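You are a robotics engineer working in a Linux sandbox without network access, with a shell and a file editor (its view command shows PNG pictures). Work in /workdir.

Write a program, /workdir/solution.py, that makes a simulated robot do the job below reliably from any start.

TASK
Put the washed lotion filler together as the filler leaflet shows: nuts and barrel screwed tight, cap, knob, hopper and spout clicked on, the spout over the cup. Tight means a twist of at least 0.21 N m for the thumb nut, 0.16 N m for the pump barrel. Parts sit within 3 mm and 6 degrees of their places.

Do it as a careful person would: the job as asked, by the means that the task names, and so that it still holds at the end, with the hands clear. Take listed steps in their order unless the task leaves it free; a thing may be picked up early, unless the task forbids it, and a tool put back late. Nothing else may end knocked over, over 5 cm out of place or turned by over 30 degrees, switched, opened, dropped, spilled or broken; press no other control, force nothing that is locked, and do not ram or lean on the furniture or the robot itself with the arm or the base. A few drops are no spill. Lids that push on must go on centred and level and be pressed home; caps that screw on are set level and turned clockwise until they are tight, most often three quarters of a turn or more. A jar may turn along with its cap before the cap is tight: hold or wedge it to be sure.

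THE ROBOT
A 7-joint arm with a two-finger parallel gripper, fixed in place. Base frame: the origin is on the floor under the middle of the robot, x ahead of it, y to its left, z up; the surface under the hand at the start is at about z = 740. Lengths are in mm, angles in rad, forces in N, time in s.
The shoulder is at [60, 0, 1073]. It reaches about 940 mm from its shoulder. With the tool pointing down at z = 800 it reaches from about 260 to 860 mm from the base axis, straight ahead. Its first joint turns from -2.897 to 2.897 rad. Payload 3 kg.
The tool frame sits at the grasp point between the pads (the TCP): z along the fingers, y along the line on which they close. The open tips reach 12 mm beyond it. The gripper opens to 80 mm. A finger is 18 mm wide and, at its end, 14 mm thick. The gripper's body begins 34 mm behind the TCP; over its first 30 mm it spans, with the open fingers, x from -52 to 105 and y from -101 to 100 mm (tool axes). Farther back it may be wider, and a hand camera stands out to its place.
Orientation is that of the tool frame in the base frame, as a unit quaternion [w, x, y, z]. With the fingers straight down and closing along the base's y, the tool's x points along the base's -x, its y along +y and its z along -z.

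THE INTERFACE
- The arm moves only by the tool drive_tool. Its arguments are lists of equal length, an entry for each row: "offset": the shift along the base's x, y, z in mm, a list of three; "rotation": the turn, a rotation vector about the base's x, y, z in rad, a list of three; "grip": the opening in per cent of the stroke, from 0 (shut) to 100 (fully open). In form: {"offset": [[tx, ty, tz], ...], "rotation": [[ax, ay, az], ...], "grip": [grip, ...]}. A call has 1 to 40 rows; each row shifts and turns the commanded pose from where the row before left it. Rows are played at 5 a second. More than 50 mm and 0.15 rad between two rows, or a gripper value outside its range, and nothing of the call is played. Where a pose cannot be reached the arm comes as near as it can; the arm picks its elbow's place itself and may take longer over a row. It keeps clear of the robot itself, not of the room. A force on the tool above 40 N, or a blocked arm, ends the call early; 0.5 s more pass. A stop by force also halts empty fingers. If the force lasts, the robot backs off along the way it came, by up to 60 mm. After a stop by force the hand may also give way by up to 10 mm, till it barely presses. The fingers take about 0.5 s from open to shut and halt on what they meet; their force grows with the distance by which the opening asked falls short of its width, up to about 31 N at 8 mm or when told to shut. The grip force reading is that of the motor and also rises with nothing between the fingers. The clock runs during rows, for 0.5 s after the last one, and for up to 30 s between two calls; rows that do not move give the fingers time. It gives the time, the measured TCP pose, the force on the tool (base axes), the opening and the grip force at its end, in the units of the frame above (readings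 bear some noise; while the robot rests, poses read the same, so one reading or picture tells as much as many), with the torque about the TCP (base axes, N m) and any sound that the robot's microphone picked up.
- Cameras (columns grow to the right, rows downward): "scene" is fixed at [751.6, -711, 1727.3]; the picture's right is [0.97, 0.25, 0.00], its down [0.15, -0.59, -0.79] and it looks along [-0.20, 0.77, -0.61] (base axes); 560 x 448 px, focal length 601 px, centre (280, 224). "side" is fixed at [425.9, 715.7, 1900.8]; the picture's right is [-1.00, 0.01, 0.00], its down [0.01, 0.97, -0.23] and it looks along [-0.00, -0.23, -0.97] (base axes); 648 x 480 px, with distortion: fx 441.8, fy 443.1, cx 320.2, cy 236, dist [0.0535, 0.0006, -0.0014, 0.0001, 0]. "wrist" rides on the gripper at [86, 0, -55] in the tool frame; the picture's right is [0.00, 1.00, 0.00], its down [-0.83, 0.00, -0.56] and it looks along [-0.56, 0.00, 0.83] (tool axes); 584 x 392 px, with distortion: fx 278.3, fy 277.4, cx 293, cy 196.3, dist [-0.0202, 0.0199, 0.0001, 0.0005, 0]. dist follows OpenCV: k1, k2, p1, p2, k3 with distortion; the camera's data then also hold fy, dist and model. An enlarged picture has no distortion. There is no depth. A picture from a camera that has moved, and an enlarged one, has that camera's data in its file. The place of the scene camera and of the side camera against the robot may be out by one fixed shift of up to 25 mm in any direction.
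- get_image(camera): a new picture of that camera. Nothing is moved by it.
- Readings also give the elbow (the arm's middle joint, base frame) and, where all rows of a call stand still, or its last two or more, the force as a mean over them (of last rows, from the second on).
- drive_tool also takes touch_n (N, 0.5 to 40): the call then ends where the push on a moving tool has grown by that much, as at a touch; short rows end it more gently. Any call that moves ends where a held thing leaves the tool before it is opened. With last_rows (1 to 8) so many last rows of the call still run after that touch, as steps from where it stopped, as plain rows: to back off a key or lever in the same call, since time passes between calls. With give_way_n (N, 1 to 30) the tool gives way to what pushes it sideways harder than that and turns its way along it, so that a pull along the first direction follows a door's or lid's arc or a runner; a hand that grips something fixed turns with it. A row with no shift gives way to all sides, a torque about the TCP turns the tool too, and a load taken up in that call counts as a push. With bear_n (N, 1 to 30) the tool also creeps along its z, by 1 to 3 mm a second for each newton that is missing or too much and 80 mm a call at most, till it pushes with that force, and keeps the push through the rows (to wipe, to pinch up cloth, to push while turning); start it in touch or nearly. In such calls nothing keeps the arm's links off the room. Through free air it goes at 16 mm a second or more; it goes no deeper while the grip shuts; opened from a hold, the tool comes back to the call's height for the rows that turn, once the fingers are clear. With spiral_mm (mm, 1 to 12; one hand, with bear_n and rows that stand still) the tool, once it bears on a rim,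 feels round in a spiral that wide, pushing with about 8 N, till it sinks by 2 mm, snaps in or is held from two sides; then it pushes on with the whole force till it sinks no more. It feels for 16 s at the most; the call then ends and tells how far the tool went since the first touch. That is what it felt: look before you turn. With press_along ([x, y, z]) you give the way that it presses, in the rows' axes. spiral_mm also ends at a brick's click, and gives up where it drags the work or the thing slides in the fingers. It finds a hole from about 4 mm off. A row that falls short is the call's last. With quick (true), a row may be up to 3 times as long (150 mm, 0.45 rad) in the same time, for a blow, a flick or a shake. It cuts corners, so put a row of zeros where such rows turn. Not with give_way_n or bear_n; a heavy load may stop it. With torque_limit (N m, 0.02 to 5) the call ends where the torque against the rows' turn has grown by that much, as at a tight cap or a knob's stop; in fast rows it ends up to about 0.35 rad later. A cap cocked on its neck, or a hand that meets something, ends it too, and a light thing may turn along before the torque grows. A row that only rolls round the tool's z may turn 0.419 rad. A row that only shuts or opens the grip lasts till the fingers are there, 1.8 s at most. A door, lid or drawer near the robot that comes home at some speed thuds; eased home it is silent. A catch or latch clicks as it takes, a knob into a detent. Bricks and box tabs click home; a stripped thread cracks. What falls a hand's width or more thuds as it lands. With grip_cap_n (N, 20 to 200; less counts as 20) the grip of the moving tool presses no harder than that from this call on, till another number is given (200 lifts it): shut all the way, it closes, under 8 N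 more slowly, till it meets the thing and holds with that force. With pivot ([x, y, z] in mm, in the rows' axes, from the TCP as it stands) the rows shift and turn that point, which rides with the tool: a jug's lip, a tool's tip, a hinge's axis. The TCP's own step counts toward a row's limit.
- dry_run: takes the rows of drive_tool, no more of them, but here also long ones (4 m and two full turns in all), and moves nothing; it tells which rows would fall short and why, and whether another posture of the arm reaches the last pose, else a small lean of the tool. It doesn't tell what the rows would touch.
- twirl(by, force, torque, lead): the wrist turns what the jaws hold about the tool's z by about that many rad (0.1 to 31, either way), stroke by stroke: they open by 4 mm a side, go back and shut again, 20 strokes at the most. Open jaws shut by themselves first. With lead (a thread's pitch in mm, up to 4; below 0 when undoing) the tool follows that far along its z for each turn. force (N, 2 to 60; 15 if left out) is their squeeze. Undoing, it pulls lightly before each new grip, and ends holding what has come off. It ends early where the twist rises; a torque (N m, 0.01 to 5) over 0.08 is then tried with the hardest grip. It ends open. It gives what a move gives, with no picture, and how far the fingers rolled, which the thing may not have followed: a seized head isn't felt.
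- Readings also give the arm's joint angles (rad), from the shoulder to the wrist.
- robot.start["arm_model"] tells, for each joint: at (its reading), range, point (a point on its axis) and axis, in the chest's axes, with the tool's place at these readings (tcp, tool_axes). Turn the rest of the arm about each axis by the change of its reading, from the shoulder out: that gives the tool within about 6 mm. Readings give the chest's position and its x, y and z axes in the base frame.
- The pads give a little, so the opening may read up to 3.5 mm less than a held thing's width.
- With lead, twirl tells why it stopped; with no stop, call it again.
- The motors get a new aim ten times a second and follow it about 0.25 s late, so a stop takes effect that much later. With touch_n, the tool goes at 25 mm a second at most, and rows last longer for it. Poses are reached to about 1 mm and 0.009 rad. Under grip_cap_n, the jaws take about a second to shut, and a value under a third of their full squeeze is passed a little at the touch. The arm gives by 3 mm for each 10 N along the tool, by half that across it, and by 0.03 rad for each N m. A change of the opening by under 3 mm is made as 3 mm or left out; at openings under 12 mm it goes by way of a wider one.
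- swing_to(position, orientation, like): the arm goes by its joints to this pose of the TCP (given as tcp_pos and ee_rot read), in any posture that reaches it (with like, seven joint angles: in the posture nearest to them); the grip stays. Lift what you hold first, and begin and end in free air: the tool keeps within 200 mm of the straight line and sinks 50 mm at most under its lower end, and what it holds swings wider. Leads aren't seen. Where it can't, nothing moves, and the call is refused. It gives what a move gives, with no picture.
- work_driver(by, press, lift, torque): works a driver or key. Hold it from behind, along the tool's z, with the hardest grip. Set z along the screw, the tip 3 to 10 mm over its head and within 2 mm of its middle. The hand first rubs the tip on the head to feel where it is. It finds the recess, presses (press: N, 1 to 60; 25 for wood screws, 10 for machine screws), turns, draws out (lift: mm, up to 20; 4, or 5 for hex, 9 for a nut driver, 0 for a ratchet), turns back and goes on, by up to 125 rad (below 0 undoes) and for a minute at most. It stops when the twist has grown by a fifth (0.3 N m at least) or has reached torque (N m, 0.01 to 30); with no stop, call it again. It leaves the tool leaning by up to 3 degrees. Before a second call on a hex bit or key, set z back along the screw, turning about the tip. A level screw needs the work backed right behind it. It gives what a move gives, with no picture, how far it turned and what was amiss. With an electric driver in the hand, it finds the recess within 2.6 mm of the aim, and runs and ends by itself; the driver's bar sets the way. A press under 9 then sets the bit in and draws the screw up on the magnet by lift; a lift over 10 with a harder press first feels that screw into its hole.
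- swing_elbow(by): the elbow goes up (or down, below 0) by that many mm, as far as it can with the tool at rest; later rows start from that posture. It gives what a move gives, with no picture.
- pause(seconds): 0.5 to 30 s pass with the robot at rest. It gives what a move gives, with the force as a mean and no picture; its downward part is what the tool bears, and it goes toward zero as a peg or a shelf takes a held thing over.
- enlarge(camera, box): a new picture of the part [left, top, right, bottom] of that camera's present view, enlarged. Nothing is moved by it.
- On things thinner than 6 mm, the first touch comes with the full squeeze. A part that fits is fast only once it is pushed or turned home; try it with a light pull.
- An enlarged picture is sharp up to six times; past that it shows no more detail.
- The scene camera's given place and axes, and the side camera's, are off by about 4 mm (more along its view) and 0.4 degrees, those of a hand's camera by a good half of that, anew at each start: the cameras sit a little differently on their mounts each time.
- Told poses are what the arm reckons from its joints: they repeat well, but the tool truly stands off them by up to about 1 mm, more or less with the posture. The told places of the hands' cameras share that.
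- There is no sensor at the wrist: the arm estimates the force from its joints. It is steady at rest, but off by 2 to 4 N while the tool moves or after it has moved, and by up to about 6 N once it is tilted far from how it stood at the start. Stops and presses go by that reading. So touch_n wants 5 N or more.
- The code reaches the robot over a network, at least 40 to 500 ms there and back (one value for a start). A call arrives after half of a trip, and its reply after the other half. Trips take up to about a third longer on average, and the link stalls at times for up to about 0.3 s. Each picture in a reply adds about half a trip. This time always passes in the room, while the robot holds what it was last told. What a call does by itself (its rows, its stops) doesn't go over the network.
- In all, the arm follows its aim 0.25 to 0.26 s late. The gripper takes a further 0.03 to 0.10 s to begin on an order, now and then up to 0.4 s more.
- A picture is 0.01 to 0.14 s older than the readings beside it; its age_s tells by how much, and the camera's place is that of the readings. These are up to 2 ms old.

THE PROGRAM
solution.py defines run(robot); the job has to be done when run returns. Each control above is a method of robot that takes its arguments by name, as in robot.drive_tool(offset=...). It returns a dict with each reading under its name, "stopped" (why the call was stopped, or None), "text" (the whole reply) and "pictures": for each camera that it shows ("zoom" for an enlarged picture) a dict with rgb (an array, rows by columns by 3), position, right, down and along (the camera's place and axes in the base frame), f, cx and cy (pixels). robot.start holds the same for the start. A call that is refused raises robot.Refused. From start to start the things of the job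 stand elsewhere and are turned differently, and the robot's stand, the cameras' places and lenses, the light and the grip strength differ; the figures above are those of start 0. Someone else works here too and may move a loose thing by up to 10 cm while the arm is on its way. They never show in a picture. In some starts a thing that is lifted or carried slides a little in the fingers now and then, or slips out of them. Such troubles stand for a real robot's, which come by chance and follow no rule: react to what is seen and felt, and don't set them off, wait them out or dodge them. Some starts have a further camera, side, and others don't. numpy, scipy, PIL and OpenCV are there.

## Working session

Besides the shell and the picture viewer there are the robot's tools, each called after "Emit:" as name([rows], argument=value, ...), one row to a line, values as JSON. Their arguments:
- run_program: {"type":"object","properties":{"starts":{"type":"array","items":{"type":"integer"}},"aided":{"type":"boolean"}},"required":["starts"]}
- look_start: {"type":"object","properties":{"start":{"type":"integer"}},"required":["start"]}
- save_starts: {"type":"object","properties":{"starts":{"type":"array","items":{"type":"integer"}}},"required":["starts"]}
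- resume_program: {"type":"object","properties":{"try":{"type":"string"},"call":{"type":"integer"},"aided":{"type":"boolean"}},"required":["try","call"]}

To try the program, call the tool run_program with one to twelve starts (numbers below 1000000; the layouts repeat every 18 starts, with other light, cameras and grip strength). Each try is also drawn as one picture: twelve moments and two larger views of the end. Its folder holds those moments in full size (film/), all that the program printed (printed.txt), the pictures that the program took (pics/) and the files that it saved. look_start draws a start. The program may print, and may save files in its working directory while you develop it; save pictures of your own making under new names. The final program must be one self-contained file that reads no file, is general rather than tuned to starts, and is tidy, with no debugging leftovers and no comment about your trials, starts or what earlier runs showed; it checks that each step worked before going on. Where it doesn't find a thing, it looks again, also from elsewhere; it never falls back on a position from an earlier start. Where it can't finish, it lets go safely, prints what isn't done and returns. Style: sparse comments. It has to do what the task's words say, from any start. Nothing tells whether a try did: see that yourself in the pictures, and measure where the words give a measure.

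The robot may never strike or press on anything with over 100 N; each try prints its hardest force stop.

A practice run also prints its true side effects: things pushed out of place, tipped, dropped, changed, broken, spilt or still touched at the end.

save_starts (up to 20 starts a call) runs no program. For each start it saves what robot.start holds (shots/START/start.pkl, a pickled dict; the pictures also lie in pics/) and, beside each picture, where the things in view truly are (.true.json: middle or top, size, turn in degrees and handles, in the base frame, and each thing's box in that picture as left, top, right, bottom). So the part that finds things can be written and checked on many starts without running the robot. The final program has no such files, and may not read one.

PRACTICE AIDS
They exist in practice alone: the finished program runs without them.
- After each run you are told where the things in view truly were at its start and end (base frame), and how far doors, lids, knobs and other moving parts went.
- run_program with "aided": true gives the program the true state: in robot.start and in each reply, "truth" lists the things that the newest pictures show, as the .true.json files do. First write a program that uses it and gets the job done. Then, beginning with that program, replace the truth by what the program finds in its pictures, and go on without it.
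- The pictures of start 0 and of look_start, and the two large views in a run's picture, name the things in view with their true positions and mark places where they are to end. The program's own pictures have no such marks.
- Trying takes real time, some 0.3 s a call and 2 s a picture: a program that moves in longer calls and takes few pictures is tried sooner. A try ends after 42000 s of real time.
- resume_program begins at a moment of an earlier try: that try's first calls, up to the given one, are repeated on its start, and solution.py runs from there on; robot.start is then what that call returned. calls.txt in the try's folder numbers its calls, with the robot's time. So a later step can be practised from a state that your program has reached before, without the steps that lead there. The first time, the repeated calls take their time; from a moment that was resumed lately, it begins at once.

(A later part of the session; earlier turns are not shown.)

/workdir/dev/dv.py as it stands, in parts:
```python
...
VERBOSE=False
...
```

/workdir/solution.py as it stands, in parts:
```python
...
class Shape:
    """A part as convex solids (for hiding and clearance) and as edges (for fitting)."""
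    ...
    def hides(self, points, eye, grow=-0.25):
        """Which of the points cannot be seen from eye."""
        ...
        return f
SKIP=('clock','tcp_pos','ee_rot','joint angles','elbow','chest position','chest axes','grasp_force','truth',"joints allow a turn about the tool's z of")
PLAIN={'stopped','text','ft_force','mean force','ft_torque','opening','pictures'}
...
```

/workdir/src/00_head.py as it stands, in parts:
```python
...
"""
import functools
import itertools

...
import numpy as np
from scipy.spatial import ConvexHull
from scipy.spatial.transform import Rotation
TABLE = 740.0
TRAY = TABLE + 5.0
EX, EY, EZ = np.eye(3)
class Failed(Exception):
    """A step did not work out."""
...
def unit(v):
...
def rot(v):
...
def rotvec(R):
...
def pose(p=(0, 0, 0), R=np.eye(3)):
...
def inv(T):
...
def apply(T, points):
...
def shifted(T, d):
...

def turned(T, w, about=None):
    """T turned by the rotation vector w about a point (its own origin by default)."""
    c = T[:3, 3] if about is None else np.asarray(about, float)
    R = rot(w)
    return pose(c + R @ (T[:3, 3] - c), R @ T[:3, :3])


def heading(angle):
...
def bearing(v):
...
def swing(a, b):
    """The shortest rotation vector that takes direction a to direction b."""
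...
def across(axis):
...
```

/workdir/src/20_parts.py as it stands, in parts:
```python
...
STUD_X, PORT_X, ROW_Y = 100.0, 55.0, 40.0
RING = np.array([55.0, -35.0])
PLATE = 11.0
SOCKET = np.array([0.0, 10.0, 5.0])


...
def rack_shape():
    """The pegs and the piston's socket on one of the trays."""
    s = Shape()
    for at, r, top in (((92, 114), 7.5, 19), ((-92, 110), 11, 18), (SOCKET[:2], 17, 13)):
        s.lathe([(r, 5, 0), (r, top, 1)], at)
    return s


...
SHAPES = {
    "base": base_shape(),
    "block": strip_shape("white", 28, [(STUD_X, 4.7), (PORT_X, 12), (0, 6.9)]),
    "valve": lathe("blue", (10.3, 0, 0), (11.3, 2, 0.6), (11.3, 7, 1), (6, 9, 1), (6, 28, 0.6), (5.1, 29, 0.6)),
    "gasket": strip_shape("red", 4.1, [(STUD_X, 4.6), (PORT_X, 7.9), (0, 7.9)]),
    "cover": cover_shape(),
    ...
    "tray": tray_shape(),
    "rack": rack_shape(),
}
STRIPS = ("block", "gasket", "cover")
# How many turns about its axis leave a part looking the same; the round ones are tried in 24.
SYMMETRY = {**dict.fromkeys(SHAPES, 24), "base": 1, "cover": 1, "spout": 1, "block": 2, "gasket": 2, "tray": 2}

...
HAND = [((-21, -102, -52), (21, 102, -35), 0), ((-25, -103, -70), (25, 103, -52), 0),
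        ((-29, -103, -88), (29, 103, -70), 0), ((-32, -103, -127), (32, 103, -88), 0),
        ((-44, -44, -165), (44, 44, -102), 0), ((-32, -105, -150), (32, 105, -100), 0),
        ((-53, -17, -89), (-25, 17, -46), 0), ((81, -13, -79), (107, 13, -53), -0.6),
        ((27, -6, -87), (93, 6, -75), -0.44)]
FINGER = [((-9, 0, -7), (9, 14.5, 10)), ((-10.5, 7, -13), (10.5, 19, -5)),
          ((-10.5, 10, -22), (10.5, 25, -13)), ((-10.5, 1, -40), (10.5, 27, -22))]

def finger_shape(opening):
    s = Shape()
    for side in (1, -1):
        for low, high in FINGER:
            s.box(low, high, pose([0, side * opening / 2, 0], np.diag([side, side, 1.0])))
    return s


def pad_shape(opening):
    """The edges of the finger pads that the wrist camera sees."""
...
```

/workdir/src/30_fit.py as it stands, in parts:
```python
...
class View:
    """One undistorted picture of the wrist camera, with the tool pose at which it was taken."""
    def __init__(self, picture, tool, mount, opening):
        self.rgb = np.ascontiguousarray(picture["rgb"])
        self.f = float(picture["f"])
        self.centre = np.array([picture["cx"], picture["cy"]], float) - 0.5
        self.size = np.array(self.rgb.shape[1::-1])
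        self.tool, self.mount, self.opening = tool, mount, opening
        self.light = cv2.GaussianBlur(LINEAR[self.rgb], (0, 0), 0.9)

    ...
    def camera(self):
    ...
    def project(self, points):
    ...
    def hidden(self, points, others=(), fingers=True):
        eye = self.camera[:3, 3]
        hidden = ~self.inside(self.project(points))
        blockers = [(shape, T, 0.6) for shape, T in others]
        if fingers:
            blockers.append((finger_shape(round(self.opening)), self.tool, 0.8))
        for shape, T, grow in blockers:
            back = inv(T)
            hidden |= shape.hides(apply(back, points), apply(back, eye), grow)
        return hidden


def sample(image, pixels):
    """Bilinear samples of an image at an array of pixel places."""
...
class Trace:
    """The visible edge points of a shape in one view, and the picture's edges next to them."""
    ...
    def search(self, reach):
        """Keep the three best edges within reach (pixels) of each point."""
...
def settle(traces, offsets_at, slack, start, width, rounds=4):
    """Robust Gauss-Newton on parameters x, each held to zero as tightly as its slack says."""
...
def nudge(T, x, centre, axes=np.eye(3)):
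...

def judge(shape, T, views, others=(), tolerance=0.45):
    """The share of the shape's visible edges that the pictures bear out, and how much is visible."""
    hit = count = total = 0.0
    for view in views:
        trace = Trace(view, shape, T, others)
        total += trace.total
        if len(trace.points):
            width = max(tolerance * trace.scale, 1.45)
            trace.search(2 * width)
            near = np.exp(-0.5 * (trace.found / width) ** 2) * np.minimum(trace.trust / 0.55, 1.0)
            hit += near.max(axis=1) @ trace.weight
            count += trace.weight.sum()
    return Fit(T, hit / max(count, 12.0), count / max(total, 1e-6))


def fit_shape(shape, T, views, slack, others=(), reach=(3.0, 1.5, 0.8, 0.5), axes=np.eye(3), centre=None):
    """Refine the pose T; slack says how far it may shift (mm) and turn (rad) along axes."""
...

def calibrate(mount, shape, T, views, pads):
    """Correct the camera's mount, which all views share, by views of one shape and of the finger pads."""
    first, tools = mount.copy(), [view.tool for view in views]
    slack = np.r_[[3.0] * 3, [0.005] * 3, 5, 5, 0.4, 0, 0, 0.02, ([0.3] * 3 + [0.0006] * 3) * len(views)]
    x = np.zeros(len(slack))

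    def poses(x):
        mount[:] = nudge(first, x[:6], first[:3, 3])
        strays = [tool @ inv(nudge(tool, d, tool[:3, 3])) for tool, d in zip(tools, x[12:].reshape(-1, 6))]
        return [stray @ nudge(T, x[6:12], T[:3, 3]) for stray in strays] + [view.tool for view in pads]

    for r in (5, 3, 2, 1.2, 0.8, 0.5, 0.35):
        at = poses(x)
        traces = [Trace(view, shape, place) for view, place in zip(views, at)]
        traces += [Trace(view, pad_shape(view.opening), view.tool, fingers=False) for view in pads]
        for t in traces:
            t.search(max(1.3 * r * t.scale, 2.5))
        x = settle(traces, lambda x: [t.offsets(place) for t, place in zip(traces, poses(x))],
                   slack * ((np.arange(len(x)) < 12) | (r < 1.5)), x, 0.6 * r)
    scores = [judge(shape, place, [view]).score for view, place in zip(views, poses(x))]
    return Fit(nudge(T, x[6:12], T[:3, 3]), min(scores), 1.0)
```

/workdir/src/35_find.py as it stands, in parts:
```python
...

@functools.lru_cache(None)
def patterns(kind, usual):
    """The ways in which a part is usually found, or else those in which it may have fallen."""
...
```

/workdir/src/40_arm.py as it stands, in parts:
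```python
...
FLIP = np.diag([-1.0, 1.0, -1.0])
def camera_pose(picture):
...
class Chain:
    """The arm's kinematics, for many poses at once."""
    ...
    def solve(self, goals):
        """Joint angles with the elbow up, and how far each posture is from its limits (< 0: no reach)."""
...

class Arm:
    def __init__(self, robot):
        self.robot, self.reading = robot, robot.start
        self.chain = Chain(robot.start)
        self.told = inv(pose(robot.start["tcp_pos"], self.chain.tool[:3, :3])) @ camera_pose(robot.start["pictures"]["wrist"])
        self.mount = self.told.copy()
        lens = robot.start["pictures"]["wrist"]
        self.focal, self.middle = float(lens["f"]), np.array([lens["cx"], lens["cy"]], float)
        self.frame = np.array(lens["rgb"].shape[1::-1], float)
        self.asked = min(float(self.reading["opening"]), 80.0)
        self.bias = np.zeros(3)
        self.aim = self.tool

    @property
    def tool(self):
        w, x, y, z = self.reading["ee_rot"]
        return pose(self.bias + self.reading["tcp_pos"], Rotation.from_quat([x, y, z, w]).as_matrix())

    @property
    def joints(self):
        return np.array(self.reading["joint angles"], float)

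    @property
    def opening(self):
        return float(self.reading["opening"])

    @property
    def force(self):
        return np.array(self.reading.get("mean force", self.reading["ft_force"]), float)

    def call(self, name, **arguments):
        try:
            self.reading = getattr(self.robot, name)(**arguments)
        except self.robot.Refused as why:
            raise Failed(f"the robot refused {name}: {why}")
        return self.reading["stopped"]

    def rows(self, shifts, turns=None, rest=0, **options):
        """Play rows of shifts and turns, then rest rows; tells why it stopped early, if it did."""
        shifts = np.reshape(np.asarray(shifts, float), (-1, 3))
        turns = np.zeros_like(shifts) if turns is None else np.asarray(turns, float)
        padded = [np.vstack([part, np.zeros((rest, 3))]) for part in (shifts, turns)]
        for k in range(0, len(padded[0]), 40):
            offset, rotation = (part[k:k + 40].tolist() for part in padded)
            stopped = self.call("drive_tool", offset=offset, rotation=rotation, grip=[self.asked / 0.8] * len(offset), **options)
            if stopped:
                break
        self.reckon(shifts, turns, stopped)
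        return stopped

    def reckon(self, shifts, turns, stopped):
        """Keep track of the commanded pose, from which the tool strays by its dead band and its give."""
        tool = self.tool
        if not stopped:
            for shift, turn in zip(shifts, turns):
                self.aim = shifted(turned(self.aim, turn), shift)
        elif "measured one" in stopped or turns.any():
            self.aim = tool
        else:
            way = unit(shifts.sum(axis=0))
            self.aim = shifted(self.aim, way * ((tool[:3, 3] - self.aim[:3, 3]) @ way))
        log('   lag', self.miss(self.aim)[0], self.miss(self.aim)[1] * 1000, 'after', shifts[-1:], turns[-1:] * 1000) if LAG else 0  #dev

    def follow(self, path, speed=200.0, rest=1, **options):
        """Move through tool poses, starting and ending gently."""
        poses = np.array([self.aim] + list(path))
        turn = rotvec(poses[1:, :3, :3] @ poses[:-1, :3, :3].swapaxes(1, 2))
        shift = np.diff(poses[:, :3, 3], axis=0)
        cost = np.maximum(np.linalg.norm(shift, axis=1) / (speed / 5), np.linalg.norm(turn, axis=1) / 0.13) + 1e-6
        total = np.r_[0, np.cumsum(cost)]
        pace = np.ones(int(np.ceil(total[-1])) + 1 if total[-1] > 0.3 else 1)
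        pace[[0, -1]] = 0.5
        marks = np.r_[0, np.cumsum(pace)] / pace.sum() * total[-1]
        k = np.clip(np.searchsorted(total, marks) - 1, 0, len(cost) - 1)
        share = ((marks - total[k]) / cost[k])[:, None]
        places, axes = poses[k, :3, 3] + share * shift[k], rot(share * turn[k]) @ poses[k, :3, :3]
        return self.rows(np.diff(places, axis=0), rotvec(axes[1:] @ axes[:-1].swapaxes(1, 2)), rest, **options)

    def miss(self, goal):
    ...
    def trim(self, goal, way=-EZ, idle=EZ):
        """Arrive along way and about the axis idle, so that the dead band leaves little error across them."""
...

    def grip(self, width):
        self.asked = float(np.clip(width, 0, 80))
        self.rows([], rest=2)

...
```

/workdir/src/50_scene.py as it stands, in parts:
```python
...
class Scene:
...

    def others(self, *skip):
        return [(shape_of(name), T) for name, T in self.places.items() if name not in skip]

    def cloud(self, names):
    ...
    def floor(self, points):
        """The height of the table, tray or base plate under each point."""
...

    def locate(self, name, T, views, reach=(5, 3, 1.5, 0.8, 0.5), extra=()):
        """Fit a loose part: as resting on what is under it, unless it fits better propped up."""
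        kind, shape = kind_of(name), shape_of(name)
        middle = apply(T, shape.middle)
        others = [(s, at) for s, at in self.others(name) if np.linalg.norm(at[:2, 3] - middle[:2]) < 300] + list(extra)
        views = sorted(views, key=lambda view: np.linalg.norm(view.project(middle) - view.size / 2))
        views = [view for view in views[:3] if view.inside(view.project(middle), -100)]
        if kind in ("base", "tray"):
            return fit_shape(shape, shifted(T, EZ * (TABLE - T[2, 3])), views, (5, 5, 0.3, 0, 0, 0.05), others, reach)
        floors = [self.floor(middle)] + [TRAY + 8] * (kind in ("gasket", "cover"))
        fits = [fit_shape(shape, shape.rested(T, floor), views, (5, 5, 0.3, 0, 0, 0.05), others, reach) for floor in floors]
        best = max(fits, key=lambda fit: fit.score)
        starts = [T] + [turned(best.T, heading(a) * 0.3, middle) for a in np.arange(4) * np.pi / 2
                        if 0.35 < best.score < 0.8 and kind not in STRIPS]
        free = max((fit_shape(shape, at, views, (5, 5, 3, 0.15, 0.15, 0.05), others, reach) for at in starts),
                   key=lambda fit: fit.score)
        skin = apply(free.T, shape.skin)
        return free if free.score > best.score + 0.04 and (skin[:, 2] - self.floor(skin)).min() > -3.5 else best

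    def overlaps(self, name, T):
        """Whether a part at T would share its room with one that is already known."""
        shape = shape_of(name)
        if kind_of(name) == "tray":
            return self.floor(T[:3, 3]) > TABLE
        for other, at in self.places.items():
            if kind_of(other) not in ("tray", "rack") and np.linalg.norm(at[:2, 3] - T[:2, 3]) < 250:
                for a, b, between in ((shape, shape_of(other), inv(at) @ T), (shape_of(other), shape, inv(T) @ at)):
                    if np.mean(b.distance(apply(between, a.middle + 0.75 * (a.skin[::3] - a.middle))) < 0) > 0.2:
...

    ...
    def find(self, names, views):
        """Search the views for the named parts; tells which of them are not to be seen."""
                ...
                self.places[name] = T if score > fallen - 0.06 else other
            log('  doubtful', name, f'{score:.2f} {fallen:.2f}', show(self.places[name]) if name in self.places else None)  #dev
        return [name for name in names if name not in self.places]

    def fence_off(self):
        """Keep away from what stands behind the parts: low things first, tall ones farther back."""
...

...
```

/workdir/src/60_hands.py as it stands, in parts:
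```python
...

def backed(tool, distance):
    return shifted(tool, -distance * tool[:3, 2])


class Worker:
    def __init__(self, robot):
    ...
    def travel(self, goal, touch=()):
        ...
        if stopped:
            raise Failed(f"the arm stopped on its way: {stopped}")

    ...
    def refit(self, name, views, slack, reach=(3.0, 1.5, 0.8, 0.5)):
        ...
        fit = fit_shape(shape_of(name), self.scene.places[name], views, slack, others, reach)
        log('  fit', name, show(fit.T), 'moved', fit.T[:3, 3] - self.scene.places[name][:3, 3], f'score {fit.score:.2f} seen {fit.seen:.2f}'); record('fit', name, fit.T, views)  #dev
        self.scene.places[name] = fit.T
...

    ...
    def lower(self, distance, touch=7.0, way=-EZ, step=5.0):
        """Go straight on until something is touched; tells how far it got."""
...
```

View /tmp/f.png

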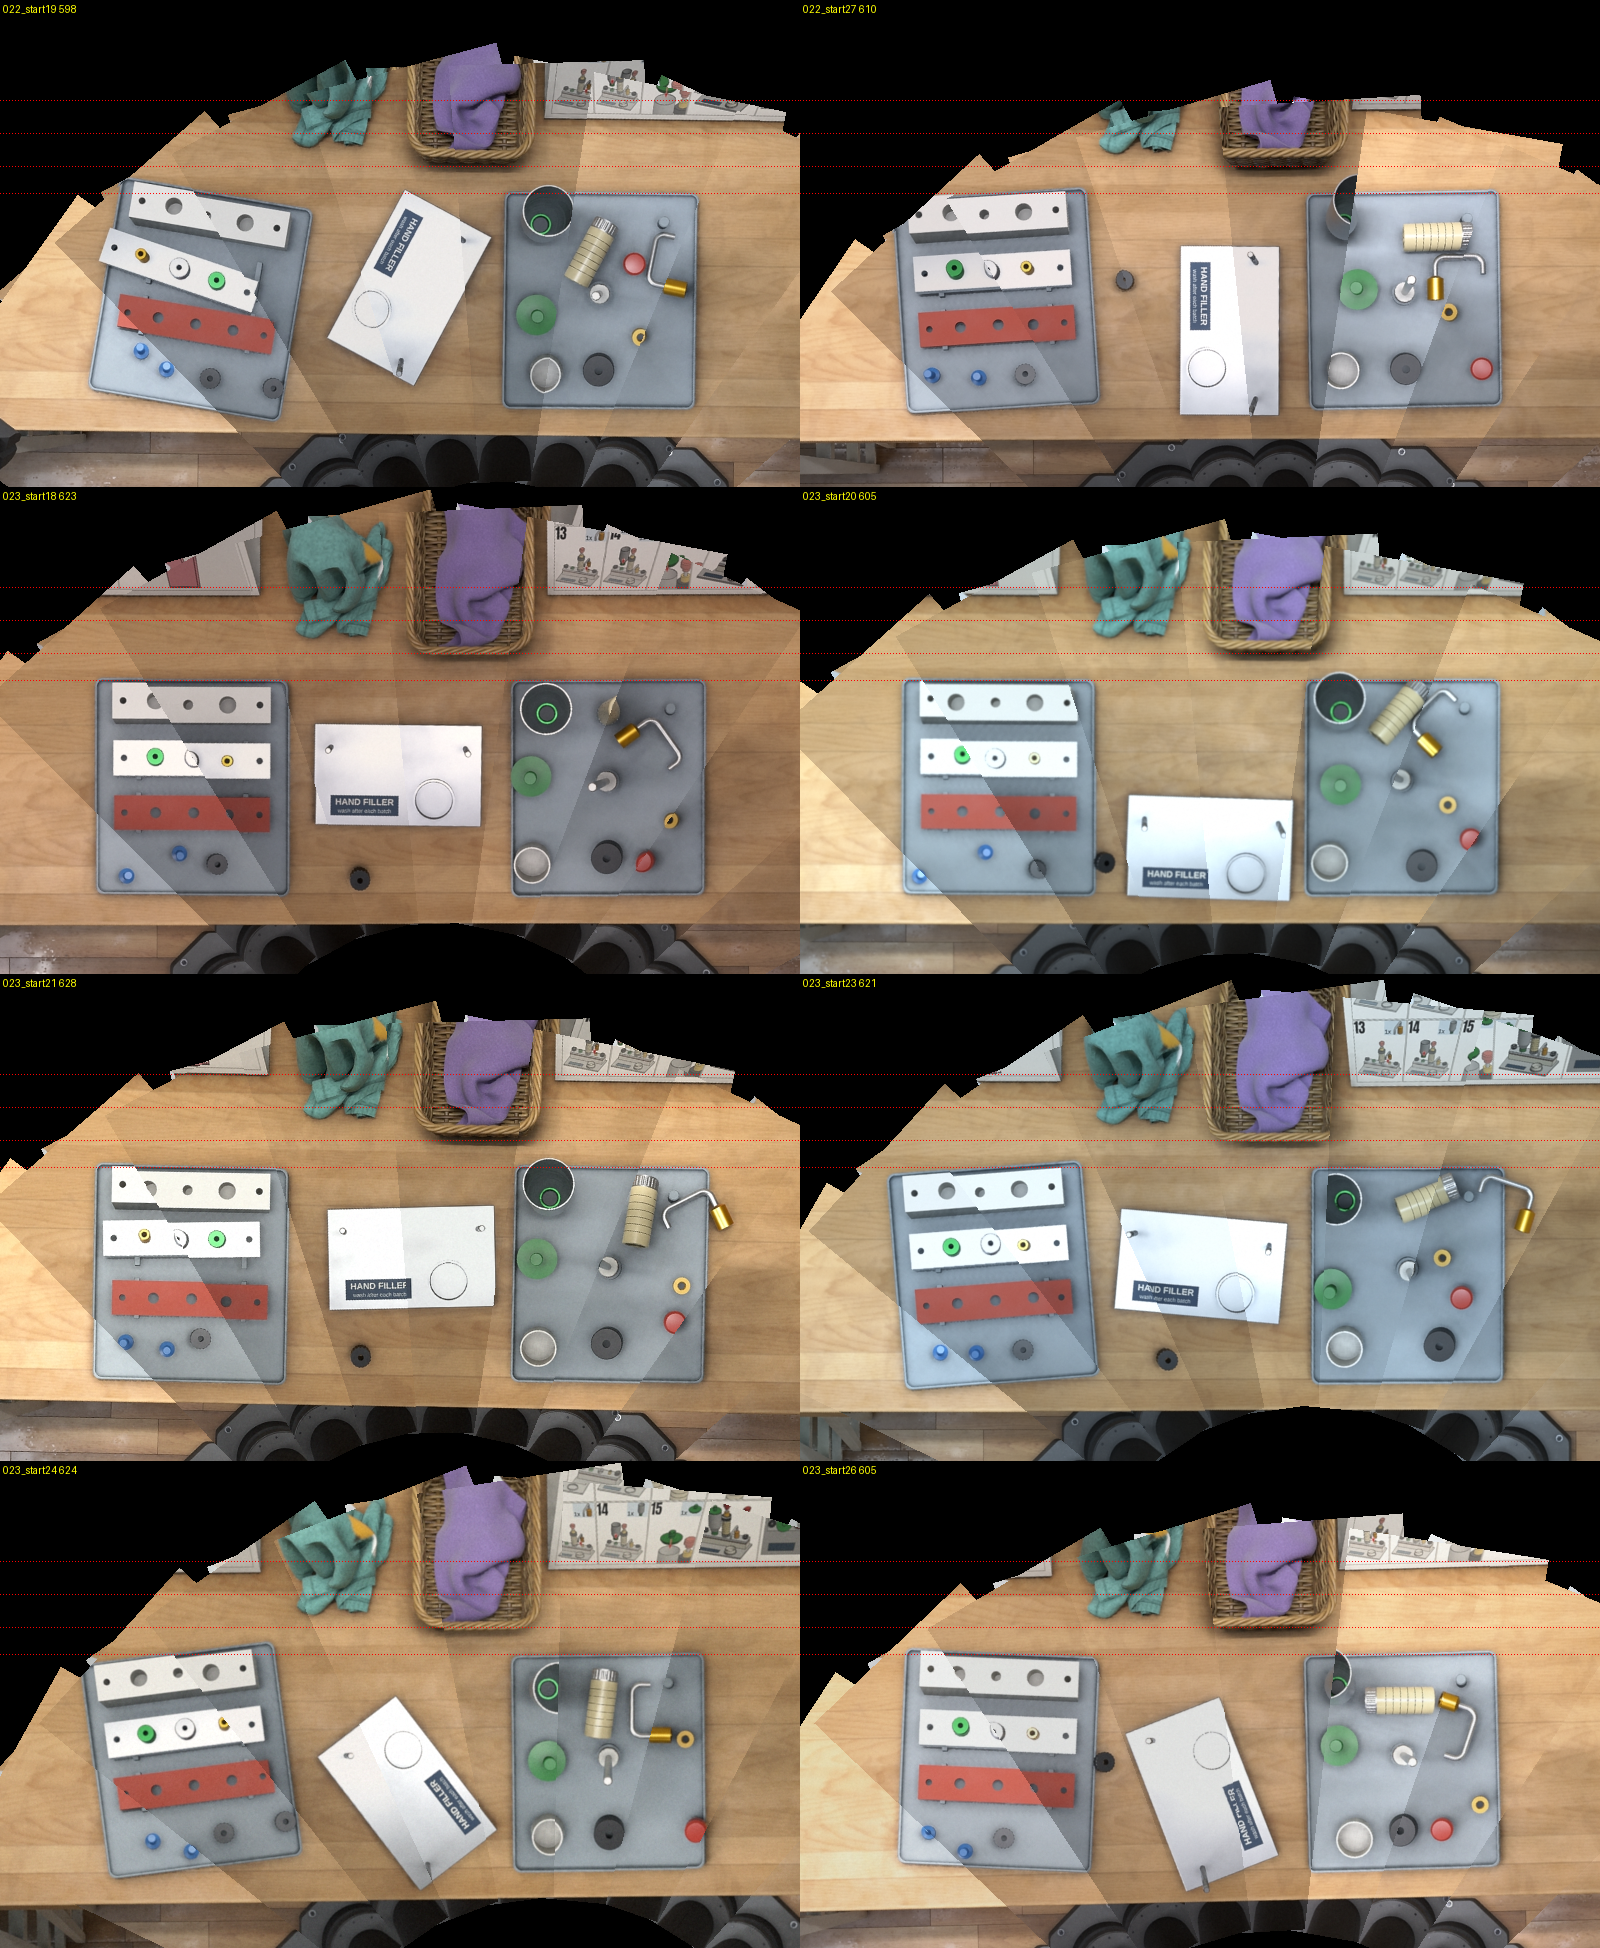

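```bash
cd /workdir; mkdir -p old; cp -r src old/src_v1
python3 - <<'E'
import re
def sub(path,a,b,cnt=1):
    s=open(path).read(); assert a in s,(path,a); open(path,'w').write(s.replace(a,b,cnt))
sub('src/00_head.py','import functools\n','import copy\nimport functools\n')
sub('src/00_head.py','''def turned(T, w''','''def backed(tool, distance):
    return shifted(tool, -distance * tool[:3, 2])


def turned(T, w''')
sub('src/20_parts.py','FINGER = [((-9, 0, -7), (9, 14.5, 10))','FINGER = [((-9, 0, -7), (9, 14.5, 12))')
sub('src/20_parts.py','''    "rack": rack_shape(),
''','''    "rack": rack_shape(),
    "rails": Shape().box([-88, -82, 5], [-76, 82, 13]).box([76, -82, 5], [88, 82, 13]),
''')
sub('src/20_parts.py','''STRIPS = ("block", "gasket", "cover")
''','''STRIPS = ("block", "gasket", "cover")
FIXTURES = ("tray 1", "tray 2", "rack", "rails")
''')
sub('src/20_parts.py','SOCKET = np.array([0.0, 10.0, 5.0])\n','')
sub('src/20_parts.py','(SOCKET[:2], 17, 13)','((0, 10), 17, 13)')
sub('src/20_parts.py','def finger_shape(opening):','@functools.lru_cache(None)\ndef finger_shape(opening):')
# view: the load hides things too
sub('src/30_fit.py','''        self.tool, self.mount, self.opening = tool, mount, opening
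''','''        self.tool, self.mount, self.opening, self.loads = tool, mount, opening, []
''')
sub('src/30_fit.py','''        blockers = [(shape, T, 0.6) for shape, T in others]
''','''        blockers = [(shape, T, 0.6) for shape, T in others] + [(shape, self.tool @ T, 1.5) for shape, T in self.loads]
''')
s=open('src/30_fit.py').read()
s=s[:s.index('\n\ndef calibrate')].rstrip('\n')+'''


def calibrate(mount, views):
    """Correct the camera's mount, which all views share, by views of the finger pads; tells how well they fit."""
    first, x = mount.copy(), np.zeros(6)

    def offsets(x, traces):
        mount[:] = nudge(first, x, first[:3, 3])
        return [trace.offsets(trace.view.tool) for trace in traces]

    for r in (5, 3, 2, 1.2, 0.8, 0.5, 0.35):
        traces = [Trace(view, pad_shape(view.opening), view.tool, fingers=False) for view in views]
        for t in traces:
            t.search(max(1.3 * r * t.scale, 2.5))
        x = settle(traces, lambda x: offsets(x, traces), [3.0] * 3 + [0.005] * 3, x, 0.6 * r)
        offsets(x, [])
    return judge(None, None, views)
'''
s=s.replace('''    return judge(None, None, views)
''','''    return np.mean([judge(pad_shape(view.opening), view.tool, [view], fingers=False).score for view in views])
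''').replace('def judge(shape, T, views, others=(), tolerance=0.45):','def judge(shape, T, views, others=(), fingers=True):').replace('''        trace = Trace(view, shape, T, others)
        total''','''        trace = Trace(view, shape, T, others, fingers)
        total''').replace('max(tolerance * trace.scale, 1.45)','max(0.45 * trace.scale, 1.45)')
open('src/30_fit.py','w').write(s)

s=open('src/40_arm.py').read()
a=s.index('class Arm:'); 
s=s[:a]+'''class Arm:
    def __init__(self, robot):
        self.robot, self.reading = robot, robot.start
        self.chain = Chain(robot.start)
        picture = robot.start["pictures"]["wrist"]
        self.told = inv(pose(robot.start["tcp_pos"], self.chain.tool[:3, :3])) @ camera_pose(picture)
        self.mount = self.told.copy()
        self.lens = View(picture, None, self.mount, 0.0)
        self.asked = min(float(self.reading["opening"]), 80.0)
        self.bias = np.zeros(3)
        self.aim = self.tool
        self.heard = ""

    @property
    def tool(self):
        w, x, y, z = self.reading["ee_rot"]
        return pose(self.bias + self.reading["tcp_pos"], Rotation.from_quat([x, y, z, w]).as_matrix())

    @property
    def joints(self):
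        return np.array(self.reading["joint angles"], float)

    @property
    def opening(self):
        return float(self.reading["opening"])

    @property
    def force(self):
        return np.array(self.reading.get("mean force", self.reading["ft_force"]), float)

    def call(self, name, **arguments):
        try:
            self.reading = getattr(self.robot, name)(**arguments)
        except self.robot.Refused as why:
            raise Failed(f"the robot refused {name}: {why}")
        self.heard += str(self.reading.get("heard") or "")
        if name != "drive_tool":
            self.aim = self.tool
        return self.reading["stopped"]

    def rows(self, shifts, turns=None, rest=0, **options):
        """Play rows of shifts and turns, then rest rows; tells why it stopped early, if it did."""
        shifts = np.reshape(np.asarray(shifts, float), (-1, 3))
        turns = np.zeros_like(shifts) if turns is None else np.asarray(turns, float)
        padded = [np.vstack([part, np.zeros((rest, 3))]) for part in (shifts, turns)]
        for k in range(0, len(padded[0]), 40):
            offset, rotation = (part[k:k + 40].tolist() for part in padded)
            stopped = self.call("drive_tool", offset=offset, rotation=rotation, grip=[self.asked / 0.8] * len(offset), **options)
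            if stopped:
                break
        self.reckon(shifts, turns, stopped)
        return stopped

    def reckon(self, shifts, turns, stopped):
        """Keep track of the commanded pose, from which the tool strays by its dead band and its give."""
        tool = self.tool
        if not stopped:
            for shift, turn in zip(shifts, turns):
                self.aim = shifted(turned(self.aim, turn), shift)
        elif "measured one" in stopped or np.abs(turns).sum() > 1e-6 or not shifts.any():
            self.aim = tool
        else:
            way = unit(shifts.sum(axis=0))
            self.aim = shifted(self.aim, way * ((tool[:3, 3] - self.aim[:3, 3]) @ way))
        log('   lag', self.miss(self.aim)[0], self.miss(self.aim)[1] * 1000, 'after', shifts[-1:], turns[-1:] * 1000) if LAG else 0  #dev

'''+s[s.index('    def follow('):s.index('    def grip(')]+'''    def lower(self, distance, touch, way=-EZ, step=5.0):
        """Go straight on; tells whether something was touched."""
        n = int(np.ceil(distance / step))
        return n > 0 and bool(self.rows([way * distance / n] * n, touch_n=touch))

    def unload(self):
        """Take the commanded pose back to the tool, so that it presses on nothing."""
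        self.rows([-self.miss(self.aim)[0] / 2] * 2, rest=2)

    def grip(self, width):
        self.asked = float(np.clip(width, 0, 80))
        self.rows([], rest=4)

    def preview(self, tool):
        """The geometry of the view that the wrist camera would have at a tool pose."""
        view = copy.copy(self.lens)
        view.tool, view.mount, view.opening = tool, self.mount, self.opening
        return view

    def picture(self, points=None, box=None):
        """An enlarged wrist picture that holds the given points. Its camera data also true up the tool's place."""
        if box is None:
            frame = self.lens.size
            pixels = np.clip(self.preview(self.tool).project(points), 0, frame)
            low, high = pixels.min(axis=0), pixels.max(axis=0)
            size = frame * np.clip(((high - low + 12) / frame).max(), 0.17, 1.0)
            low = np.clip((low + high - size) / 2, 0, frame - size)
            box = np.r_[low, low + size]
        picture = self.robot.enlarge(camera="wrist", box=[int(b) for b in box])["pictures"]["zoom"]
        view = View(picture, camera_pose(picture) @ inv(self.told), self.mount, self.opening)
        keep_view(view, picture)  #dev
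        drift = view.tool[:3, 3] - self.tool[:3, 3]
        self.bias, self.aim = self.bias + drift, shifted(self.aim, drift)
        return view
'''
open('src/40_arm.py','w').write(s)

s=open('src/50_scene.py').read()
head='''# ---------------------------------------------------------------- what is where

def kind_of(name):
    return name.split()[0]


def shape_of(name):
    return SHAPES[kind_of(name)]


def knurl_down(T, view):
    """The pose of a lying barrel, turned end for end if its grey knurl is not at the bottom."""
    facing = bearing(apply(inv(T), view.camera[:3, 3]))
    side = np.array([19 * heading(facing + a) for a in np.linspace(-0.7, 0.7, 7)])[:, None]
    ends = [sample(view.light, view.project(apply(T, side + EZ * np.linspace(h, h + 9, 7)[:, None]))) for h in (3, 83)]
    bottom, top = (np.median(end[..., 2] / end[..., 0]) for end in ends)
    return T @ pose(EZ * 95, FLIP) if top > bottom else T


class Scene:
    """Where the parts are."""

    def __init__(self):
        self.places = {}
        self.fence = np.zeros((0, 3))

'''
body=s[s.index('    def others(self'):s.index('    def fence_off')]
body=body.replace('''            if kind_of(other) not in ("tray", "rack") and''','''            if other not in FIXTURES and''')
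body=body.replace('''        middle = apply(T, shape.middle)
        others = [(s, at) for s, at in self.others(name) if np.linalg.norm(at[:2, 3] - middle[:2]) < 300] + list(extra)
''','''        middle = apply(T, shape.balance)
        others = [(s, at) for s, at in self.others(name, "rails") if np.linalg.norm(at[:2, 3] - middle[:2]) < 300]
''').replace('def locate(self, name, T, views, reach=(5, 3, 1.5, 0.8, 0.5), extra=()):','def locate(self, name, T, views):')
body=body.replace('''        if kind in ("base", "tray"):
            return fit_shape''','''        reach = (5, 3, 1.5, 0.8, 0.5)
        if kind == "barrel" and abs(T[2, 2]) < 0.5 and views:
            T = knurl_down(T, views[0])
        if kind in ("base", "tray"):
            return fit_shape''')
tail='''    def furnish(self):
        """Add what is fixed to the trays, and a fence before the things that stand behind them."""
        trays = [self.places[name] for name in FIXTURES[:2]]
        strips = self.cloud(STRIPS).mean(axis=0)
        trays.sort(key=lambda T: np.linalg.norm(T[:3, 3] - strips))
        middle, along = (trays[0][:3, 3] + trays[1][:3, 3]) / 2, unit((trays[1][:3, 3] - trays[0][:3, 3]) * [1, 1, 0])
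        out = np.cross(EZ, along) * np.sign(np.cross(EZ, along) @ middle)
        self.places["rails"] = trays[0]
        self.places["rack"] = turned(trays[1], EZ * np.pi * (trays[1][:3, 1] @ out < 0))
        low = [(190, h) for h in range(10, 90, 20)] + [(d, 90) for d in range(190, 290, 20)]
        tall = [(270 + 0.3 * h, h) for h in range(0, 340, 20)]
        self.fence = np.array([middle + along * s + out * d + EZ * h for s in range(-700, 701, 20)
                               for d, h in tall + low * (abs(s) < 230)])

    def visible(self, points, eye, skip):
        """The share of the points that an eye sees past the other parts."""
        hidden = np.zeros(len(points), bool)
        for shape, T in self.others(skip, *FIXTURES):
            if np.linalg.norm(T[:2, 3] - points[0, :2]) < 260:
                hidden |= shape.hides(apply(inv(T), points), apply(inv(T), eye))
        return 1 - hidden.mean()

    def free_spot(self, name, radius):
        """A place on a tray, within easy reach, where a part can be put down."""
        spots = np.array([apply(self.places[tray], [x, y, 5]) for tray in FIXTURES[:2]
                          for x in range(-105, 106, 15) for y in range(-120, 121, 15)])
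        points = self.cloud(other for other in self.places if other != name)
        clear, open_air = (cKDTree(p[:, :2]).query(spots[:, :2])[0] for p in (points, points[points[:, 2] > TRAY + 35]))
        merit = 3 * np.minimum(clear, radius + 20) + 0.5 * np.minimum(open_air, 150)
        return spots[np.argmax(merit - 0.25 * np.abs(np.linalg.norm(spots[:, :2], axis=1) - 560))]
'''
open('src/50_scene.py','w').write(head+body+tail)
sub('src/00_head.py','import ConvexHull','import ConvexHull, cKDTree')
E
rm src/60_hands.py
cat > src/60_plan.py <<'E'
# ---------------------------------------------------------------- room to move

ROOMY = 25.0


class Boxes:
    def __init__(self, rows):
        low, high = (np.array([row[k] for row in rows], float) for k in (0, 1))
        self.middle, self.half = (low + high) / 2, (high - low) / 2
        self.axes = rot([EY * (row[2] if len(row) > 2 else 0.0) for row in rows])
        signs = np.array(list(itertools.product((-1, 1), repeat=3)))
        self.corners = (self.middle[:, None] + (signs * self.half[:, None]) @ self.axes.swapaxes(1, 2)).reshape(-1, 3)
        self.low, self.high = self.corners.min(axis=0) - ROOMY, self.corners.max(axis=0) + ROOMY

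    def distance(self, points):
        points = points[np.all((points > self.low) & (points < self.high), axis=1)]
        d = np.abs((points[None] - self.middle[:, None]) @ self.axes) - self.half[:, None]
        return float((np.linalg.norm(np.maximum(d, 0), axis=2) + np.minimum(d.max(axis=2), 0)).min(initial=ROOMY))


HAND_BOXES = Boxes(HAND)


@functools.lru_cache(None)
def finger_boxes(opening, solid=False):
    """Both fingers at an opening; if solid, with the gap between them filled."""
    rows = [((a[0], 0 if solid else a[1] + opening / 2, a[2]), (b[0], b[1] + opening / 2, b[2])) for a, b in FINGER]
    return Boxes(rows + [((a[0], -b[1], a[2]), (b[0], -a[1], b[2])) for a, b in rows])


# ---------------------------------------------------------------- holds

TOP_LEANS = (0, -0.25, 0.25, -0.45, 0.45, -0.6, 0.6)
SIDE_LEANS = tuple(side * lean for lean in (0.72, 0.82, 0.95, 1.1, 1.3, 1.57, 1.85) for side in (1, -1))
# Width between the pads and height of the grasp point, for holds from the top and from the side.
TOP = {"block": (50, 22), "valve": (12, 30.5), "gasket": (50, 9), "cover": (50, 13), "nut": (29.4, 15), "barrel": (38, 86),
       "piston": (10, 128), "cap": (45, 18), "collar": (24, 18), "knob": (32, 21), "cup": (52, 19), "hopper": (58, 102),
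       "lid": (18, 28)}
SIDE = {"valve": [(12, 21)], "nut": [(29.4, 11)], "barrel": [(38, 62), (38, 45), (38, 78)], "piston": [(10, 40)],
        "cap": [(45, 9)], "collar": [(24, 8)], "knob": [(32, 17.5)], "cup": [(52, 11)], "hopper": [(58, 70), (58, 88)],
        "lid": [(18, 22)], "spout": [(24, 19)]}


class Hold:
    """The tool's pose in a part's frame, the width between the pads there, and the opening to come and go with."""

    def __init__(self, T, width, opening, merit):
        self.T, self.width, self.opening, self.merit = T, width, opening, merit


def top_holds(kind, along=0.0):
    width, height = TOP[kind]
    for lean, spin in itertools.product(TOP_LEANS, (0, np.pi) if kind == "cover" else (0,)):
        tips = 12 * np.cos(lean) + 9 * abs(np.sin(lean))
        yield pose([along, 0, height - 12 + tips], fingers_down(spin, lean)), width


def fitting(kind, candidates, merit=1.0):
    """Those of the candidate holds that the hand can take without meeting the part itself."""
    found = []
    for T, width in candidates:
        skin = apply(inv(T), SHAPES[kind].skin)
        swept = np.vstack([skin + EZ * back for back in range(0, 61, 12)])
        if HAND_BOXES.distance(swept) > 3 and finger_boxes(width).distance(skin) > -1.5:
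            found += [Hold(T, width, width + extra, merit * share) for extra, share in ((12, 1.0), (7, 0.7))
                      if finger_boxes(width + extra).distance(swept) > 2]
    return found


@functools.lru_cache(None)
def holds(kind):
    """All the ways to hold a part, but for turns that leave it looking the same; straight from the top first."""
    found = fitting(kind, top_holds(kind)) if kind in TOP else []
    for along in (-18, 18) if kind in STRIPS else ():
        found += fitting(kind, top_holds(kind, along), 0.6)
    spins = np.arange(24) * np.pi / 12 if kind == "spout" else (0,)
    for rank, (width, height) in enumerate(SIDE.get(kind, ())):
        back = 6.0 if width < 35 else 0.0
        found += fitting(kind, [(backed(pose(EZ * height, fingers_down(spin, lean)), back), width)
                                for lean in SIDE_LEANS for spin in spins], 0.9 - 0.1 * rank)
    if kind == "spout":
        found += fitting(kind, [(pose([0, y, 59], fingers_down(spin, lean)), 9) for y in (-30, -50)
                                for spin in (-np.pi / 2, np.pi / 2) for lean in TOP_LEANS], 0.45)
    return found


def spins_of(kind, T):
    """The turns about its own axis that leave a part looking the same; the first has its y level."""
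    count = SYMMETRY[kind]
    first = np.arctan2(T[2, 1], T[2, 0]) if count > 2 else 0.0
    return np.array([pose(R=rot(EZ * (first + 2 * np.pi * k / count))) for k in range(count)])


def ease(tools):
    """From 1 for fingers straight down to 0 for poses that put the hand into the table."""
    tilt = np.arccos(np.clip(-tools[..., 2, 2], -1, 1))
    lowest = (tools[..., 2, :3] @ HAND_BOXES.corners.T).min(axis=-1) + tools[..., 2, 3]
    return (1 - 0.45 * tilt) * (1 - 0.6 * np.abs(tools[..., 2, 1])) * (tilt < 1.4) * (lowest > TABLE + 6)


class Site:
    """A place where a part is taken or left.

    The part enters it at the height rise and is let go at the height rest: once it touches, or else
    in the air if it is to fall. The pose is in the frame of the target, if there is one.
    """

    def __init__(self, local, target=None, rise=10.0, rest=0.0, fall=False):
        self.local, self.target, self.rise, self.rest, self.fall = local, target, rise, rest, fall

    def at(self, scene, height=0.0):
        return shifted(scene.places[self.target] @ self.local if self.target else self.local, EZ * height)


class Planner:
    """Chooses holds and ways that have room."""

    def __init__(self, arm, scene):
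        self.arm, self.chain, self.scene = arm, arm.chain, scene
        self.shunned = []

    def room(self, tools, joints, opening, skip=None, target=None, load=None, solid=False):
        """The clearance of the hand (with the arm and the load) and that of the fingers at each tool pose."""
        scene, fingers = self.scene, finger_boxes(round(opening), solid)
        points = np.vstack([scene.cloud(name for name in scene.places if name not in (skip, target)), scene.fence])
        low, high = tools[:, :3, 3].min(axis=0), tools[:, :3, 3].max(axis=0)
        close = points[np.all((points > low - 260) & (points < high + 260), axis=1)]
        known, links = scene.cloud([target]), self.chain.links(joints)
        result = np.zeros((2, len(tools)))
        for k, tool in enumerate(tools):
            local, aimed = apply(inv(tool), close), apply(inv(tool), known)
            hand = min(HAND_BOXES.distance(local), 3 * HAND_BOXES.distance(aimed), apply(tool, HAND_BOXES.corners)[:, 2].min() - TRAY)
            for a, b, radius in links:
                a, b = a[k], b[k]
                lowest = min(a[2], b[2]) - radius - 8
                tall = points[points[:, 2] > lowest - ROOMY]
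                t = np.clip((tall - a) @ (b - a) / max((b - a) @ (b - a), 1e-6), 0, 1)[:, None]
                hand = min(hand, lowest - TRAY, np.linalg.norm(tall - a - t * (b - a), axis=1).min(initial=999) - radius - 8)
            if load is not None:
                shape, T = load[0], tool @ load[1]
                inner = apply(inv(T), np.vstack([close, known]))
                inner = inner[np.all(np.abs(inner - shape.middle) < np.ptp(shape.skin, axis=0) / 2 + ROOMY, axis=1)]
                hand = min(hand, shape.distance(inner).min() if len(inner) else ROOMY, apply(T, shape.skin)[:, 2].min() - TRAY)
            tips = apply(tool, fingers.corners)
            result[:, k] = hand, min(fingers.distance(np.vstack([local, aimed])), 3 * (tips[:, 2] - scene.floor(tips)).min())
        return result

    def rate(self, tools, opening, skip=None, target=None, rises=(), backs=(), watch=None, load=None):
        """The merit of each tool pose with the poses above and behind it that lead there, 0 if it won't do."""
        tools = np.array(tools)
        merit = ease(tools)
        chosen = np.flatnonzero(merit)
        if not len(chosen):
            return merit
        ways = np.array([[t] + [shifted(t, EZ * d) for d in rises] + [backed(t, d) for d in backs] for t in tools[chosen]])
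        joints, reach = self.chain.solve(ways.reshape(-1, 4, 4))
        joints, reach = joints.reshape(len(ways), -1, 7), reach.reshape(len(ways), -1).min(axis=1)
        for k, way, q, slack in zip(chosen, ways, joints, reach):
            hand, fingers = self.room(way, q, opening, skip, target, load).min(axis=1) if slack > 0 else (0, 0)
            if hand < 3 or fingers < 1:
                merit[k] = 0
                continue
            merit[k] *= min(hand / 15, 1) * min(0.2 + fingers / 5, 1) * min(0.3 + 2 * slack, 1) * (1 - 0.02 * abs(q[0, 6]))
            if watch is not None:
                merit[k] *= 0.3 + 0.7 * self.scene.visible(watch, (way[-1] @ self.arm.mount)[:3, 3], skip)
            for bad in self.shunned:
                between = inv(bad) @ way[0]
                if np.linalg.norm(between[:3, 3]) < 12 and np.linalg.norm(rotvec(between[:3, :3])) < 0.35:
                    merit[k] *= 0.4
        return merit

    def grade(self, name, site, hold):
        """The merit of a hold at a site, and the part's best turn about its axis for it."""
        T = site.at(self.scene, site.rest)
        spins = spins_of(kind_of(name), T)
        merit = self.rate(T @ spins @ hold.T, hold.opening, name, site.target, (site.rise - site.rest + 20,), (25, 50, 75),
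                          apply(T, shape_of(name).edges[::5, :3]))
        return merit.max(), spins[np.argmax(merit)]

    def stopovers(self, name, seat):
        """Sites where a part can be left for a new hold."""
        kind, shape, sites = kind_of(name), shape_of(name), []
        for pattern in patterns(kind, True) + patterns(kind, False)[:1] * (kind not in STRIPS):
            upright = pattern.rest[2, 2] > 0.9
            if kind in STRIPS or (kind == "spout" and upright) or pattern.rest[2, 2] < -0.9:
                continue
            spot = self.scene.free_spot(name, np.linalg.norm(apply(pattern.rest, shape.skin)[:, :2], axis=1).max())
            sites += [Site(pose(spot, rot(EZ * yaw)) @ pattern.rest) for yaw in np.arange(1 if upright else 12) * np.pi / 6]
        if kind == "spout" and seat is not None:
            sites += [Site(turned(seat.local, EZ * yaw), seat.target, seat.rise, seat.rest + 2, fall=True)
                      for yaw in np.arange(-1, 8) * np.pi / 6 if yaw]
        return sites

    def next_move(self, name, seat):
        """A hold, with the part's turns at both ends, and the site to take it to: its seat, or one on the way there."""
        kind, here = kind_of(name), Site(self.scene.places[name], rise=15.0)
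        options = holds(kind)
        grade = functools.lru_cache(None)(lambda site, hold: self.grade(name, site, hold))

        @functools.lru_cache(None)
        def bounds(site):
            T = site.at(self.scene, site.rest)
            return ease(T @ spins_of(kind, T)[:, None] @ np.array([hold.T for hold in options])).max(axis=0)

        def link(known, other):
            best, bound = (0.0, None), bounds(known) * bounds(other) * [hold.merit for hold in options]
            for k in np.argsort(-bound, kind="stable"):
                if 0.8 * bound[k] <= best[0]:
                    break
                merit = options[k].merit * grade(known, options[k])[0]
                if merit * bounds(other)[k] > best[0]:
                    best = max(best, (merit * grade(other, options[k])[0], options[k]), key=lambda pair: pair[0])
            return best

        (merit, hold), goal = link(here, seat), seat
        if merit < 0.1:
            for site in self.stopovers(name, seat):
                first, first_hold = link(here, site)
                both = 0.5 * min(first, link(seat, site)[0] + 0.002) if 0.5 * first > merit else 0.0
                if both > merit:
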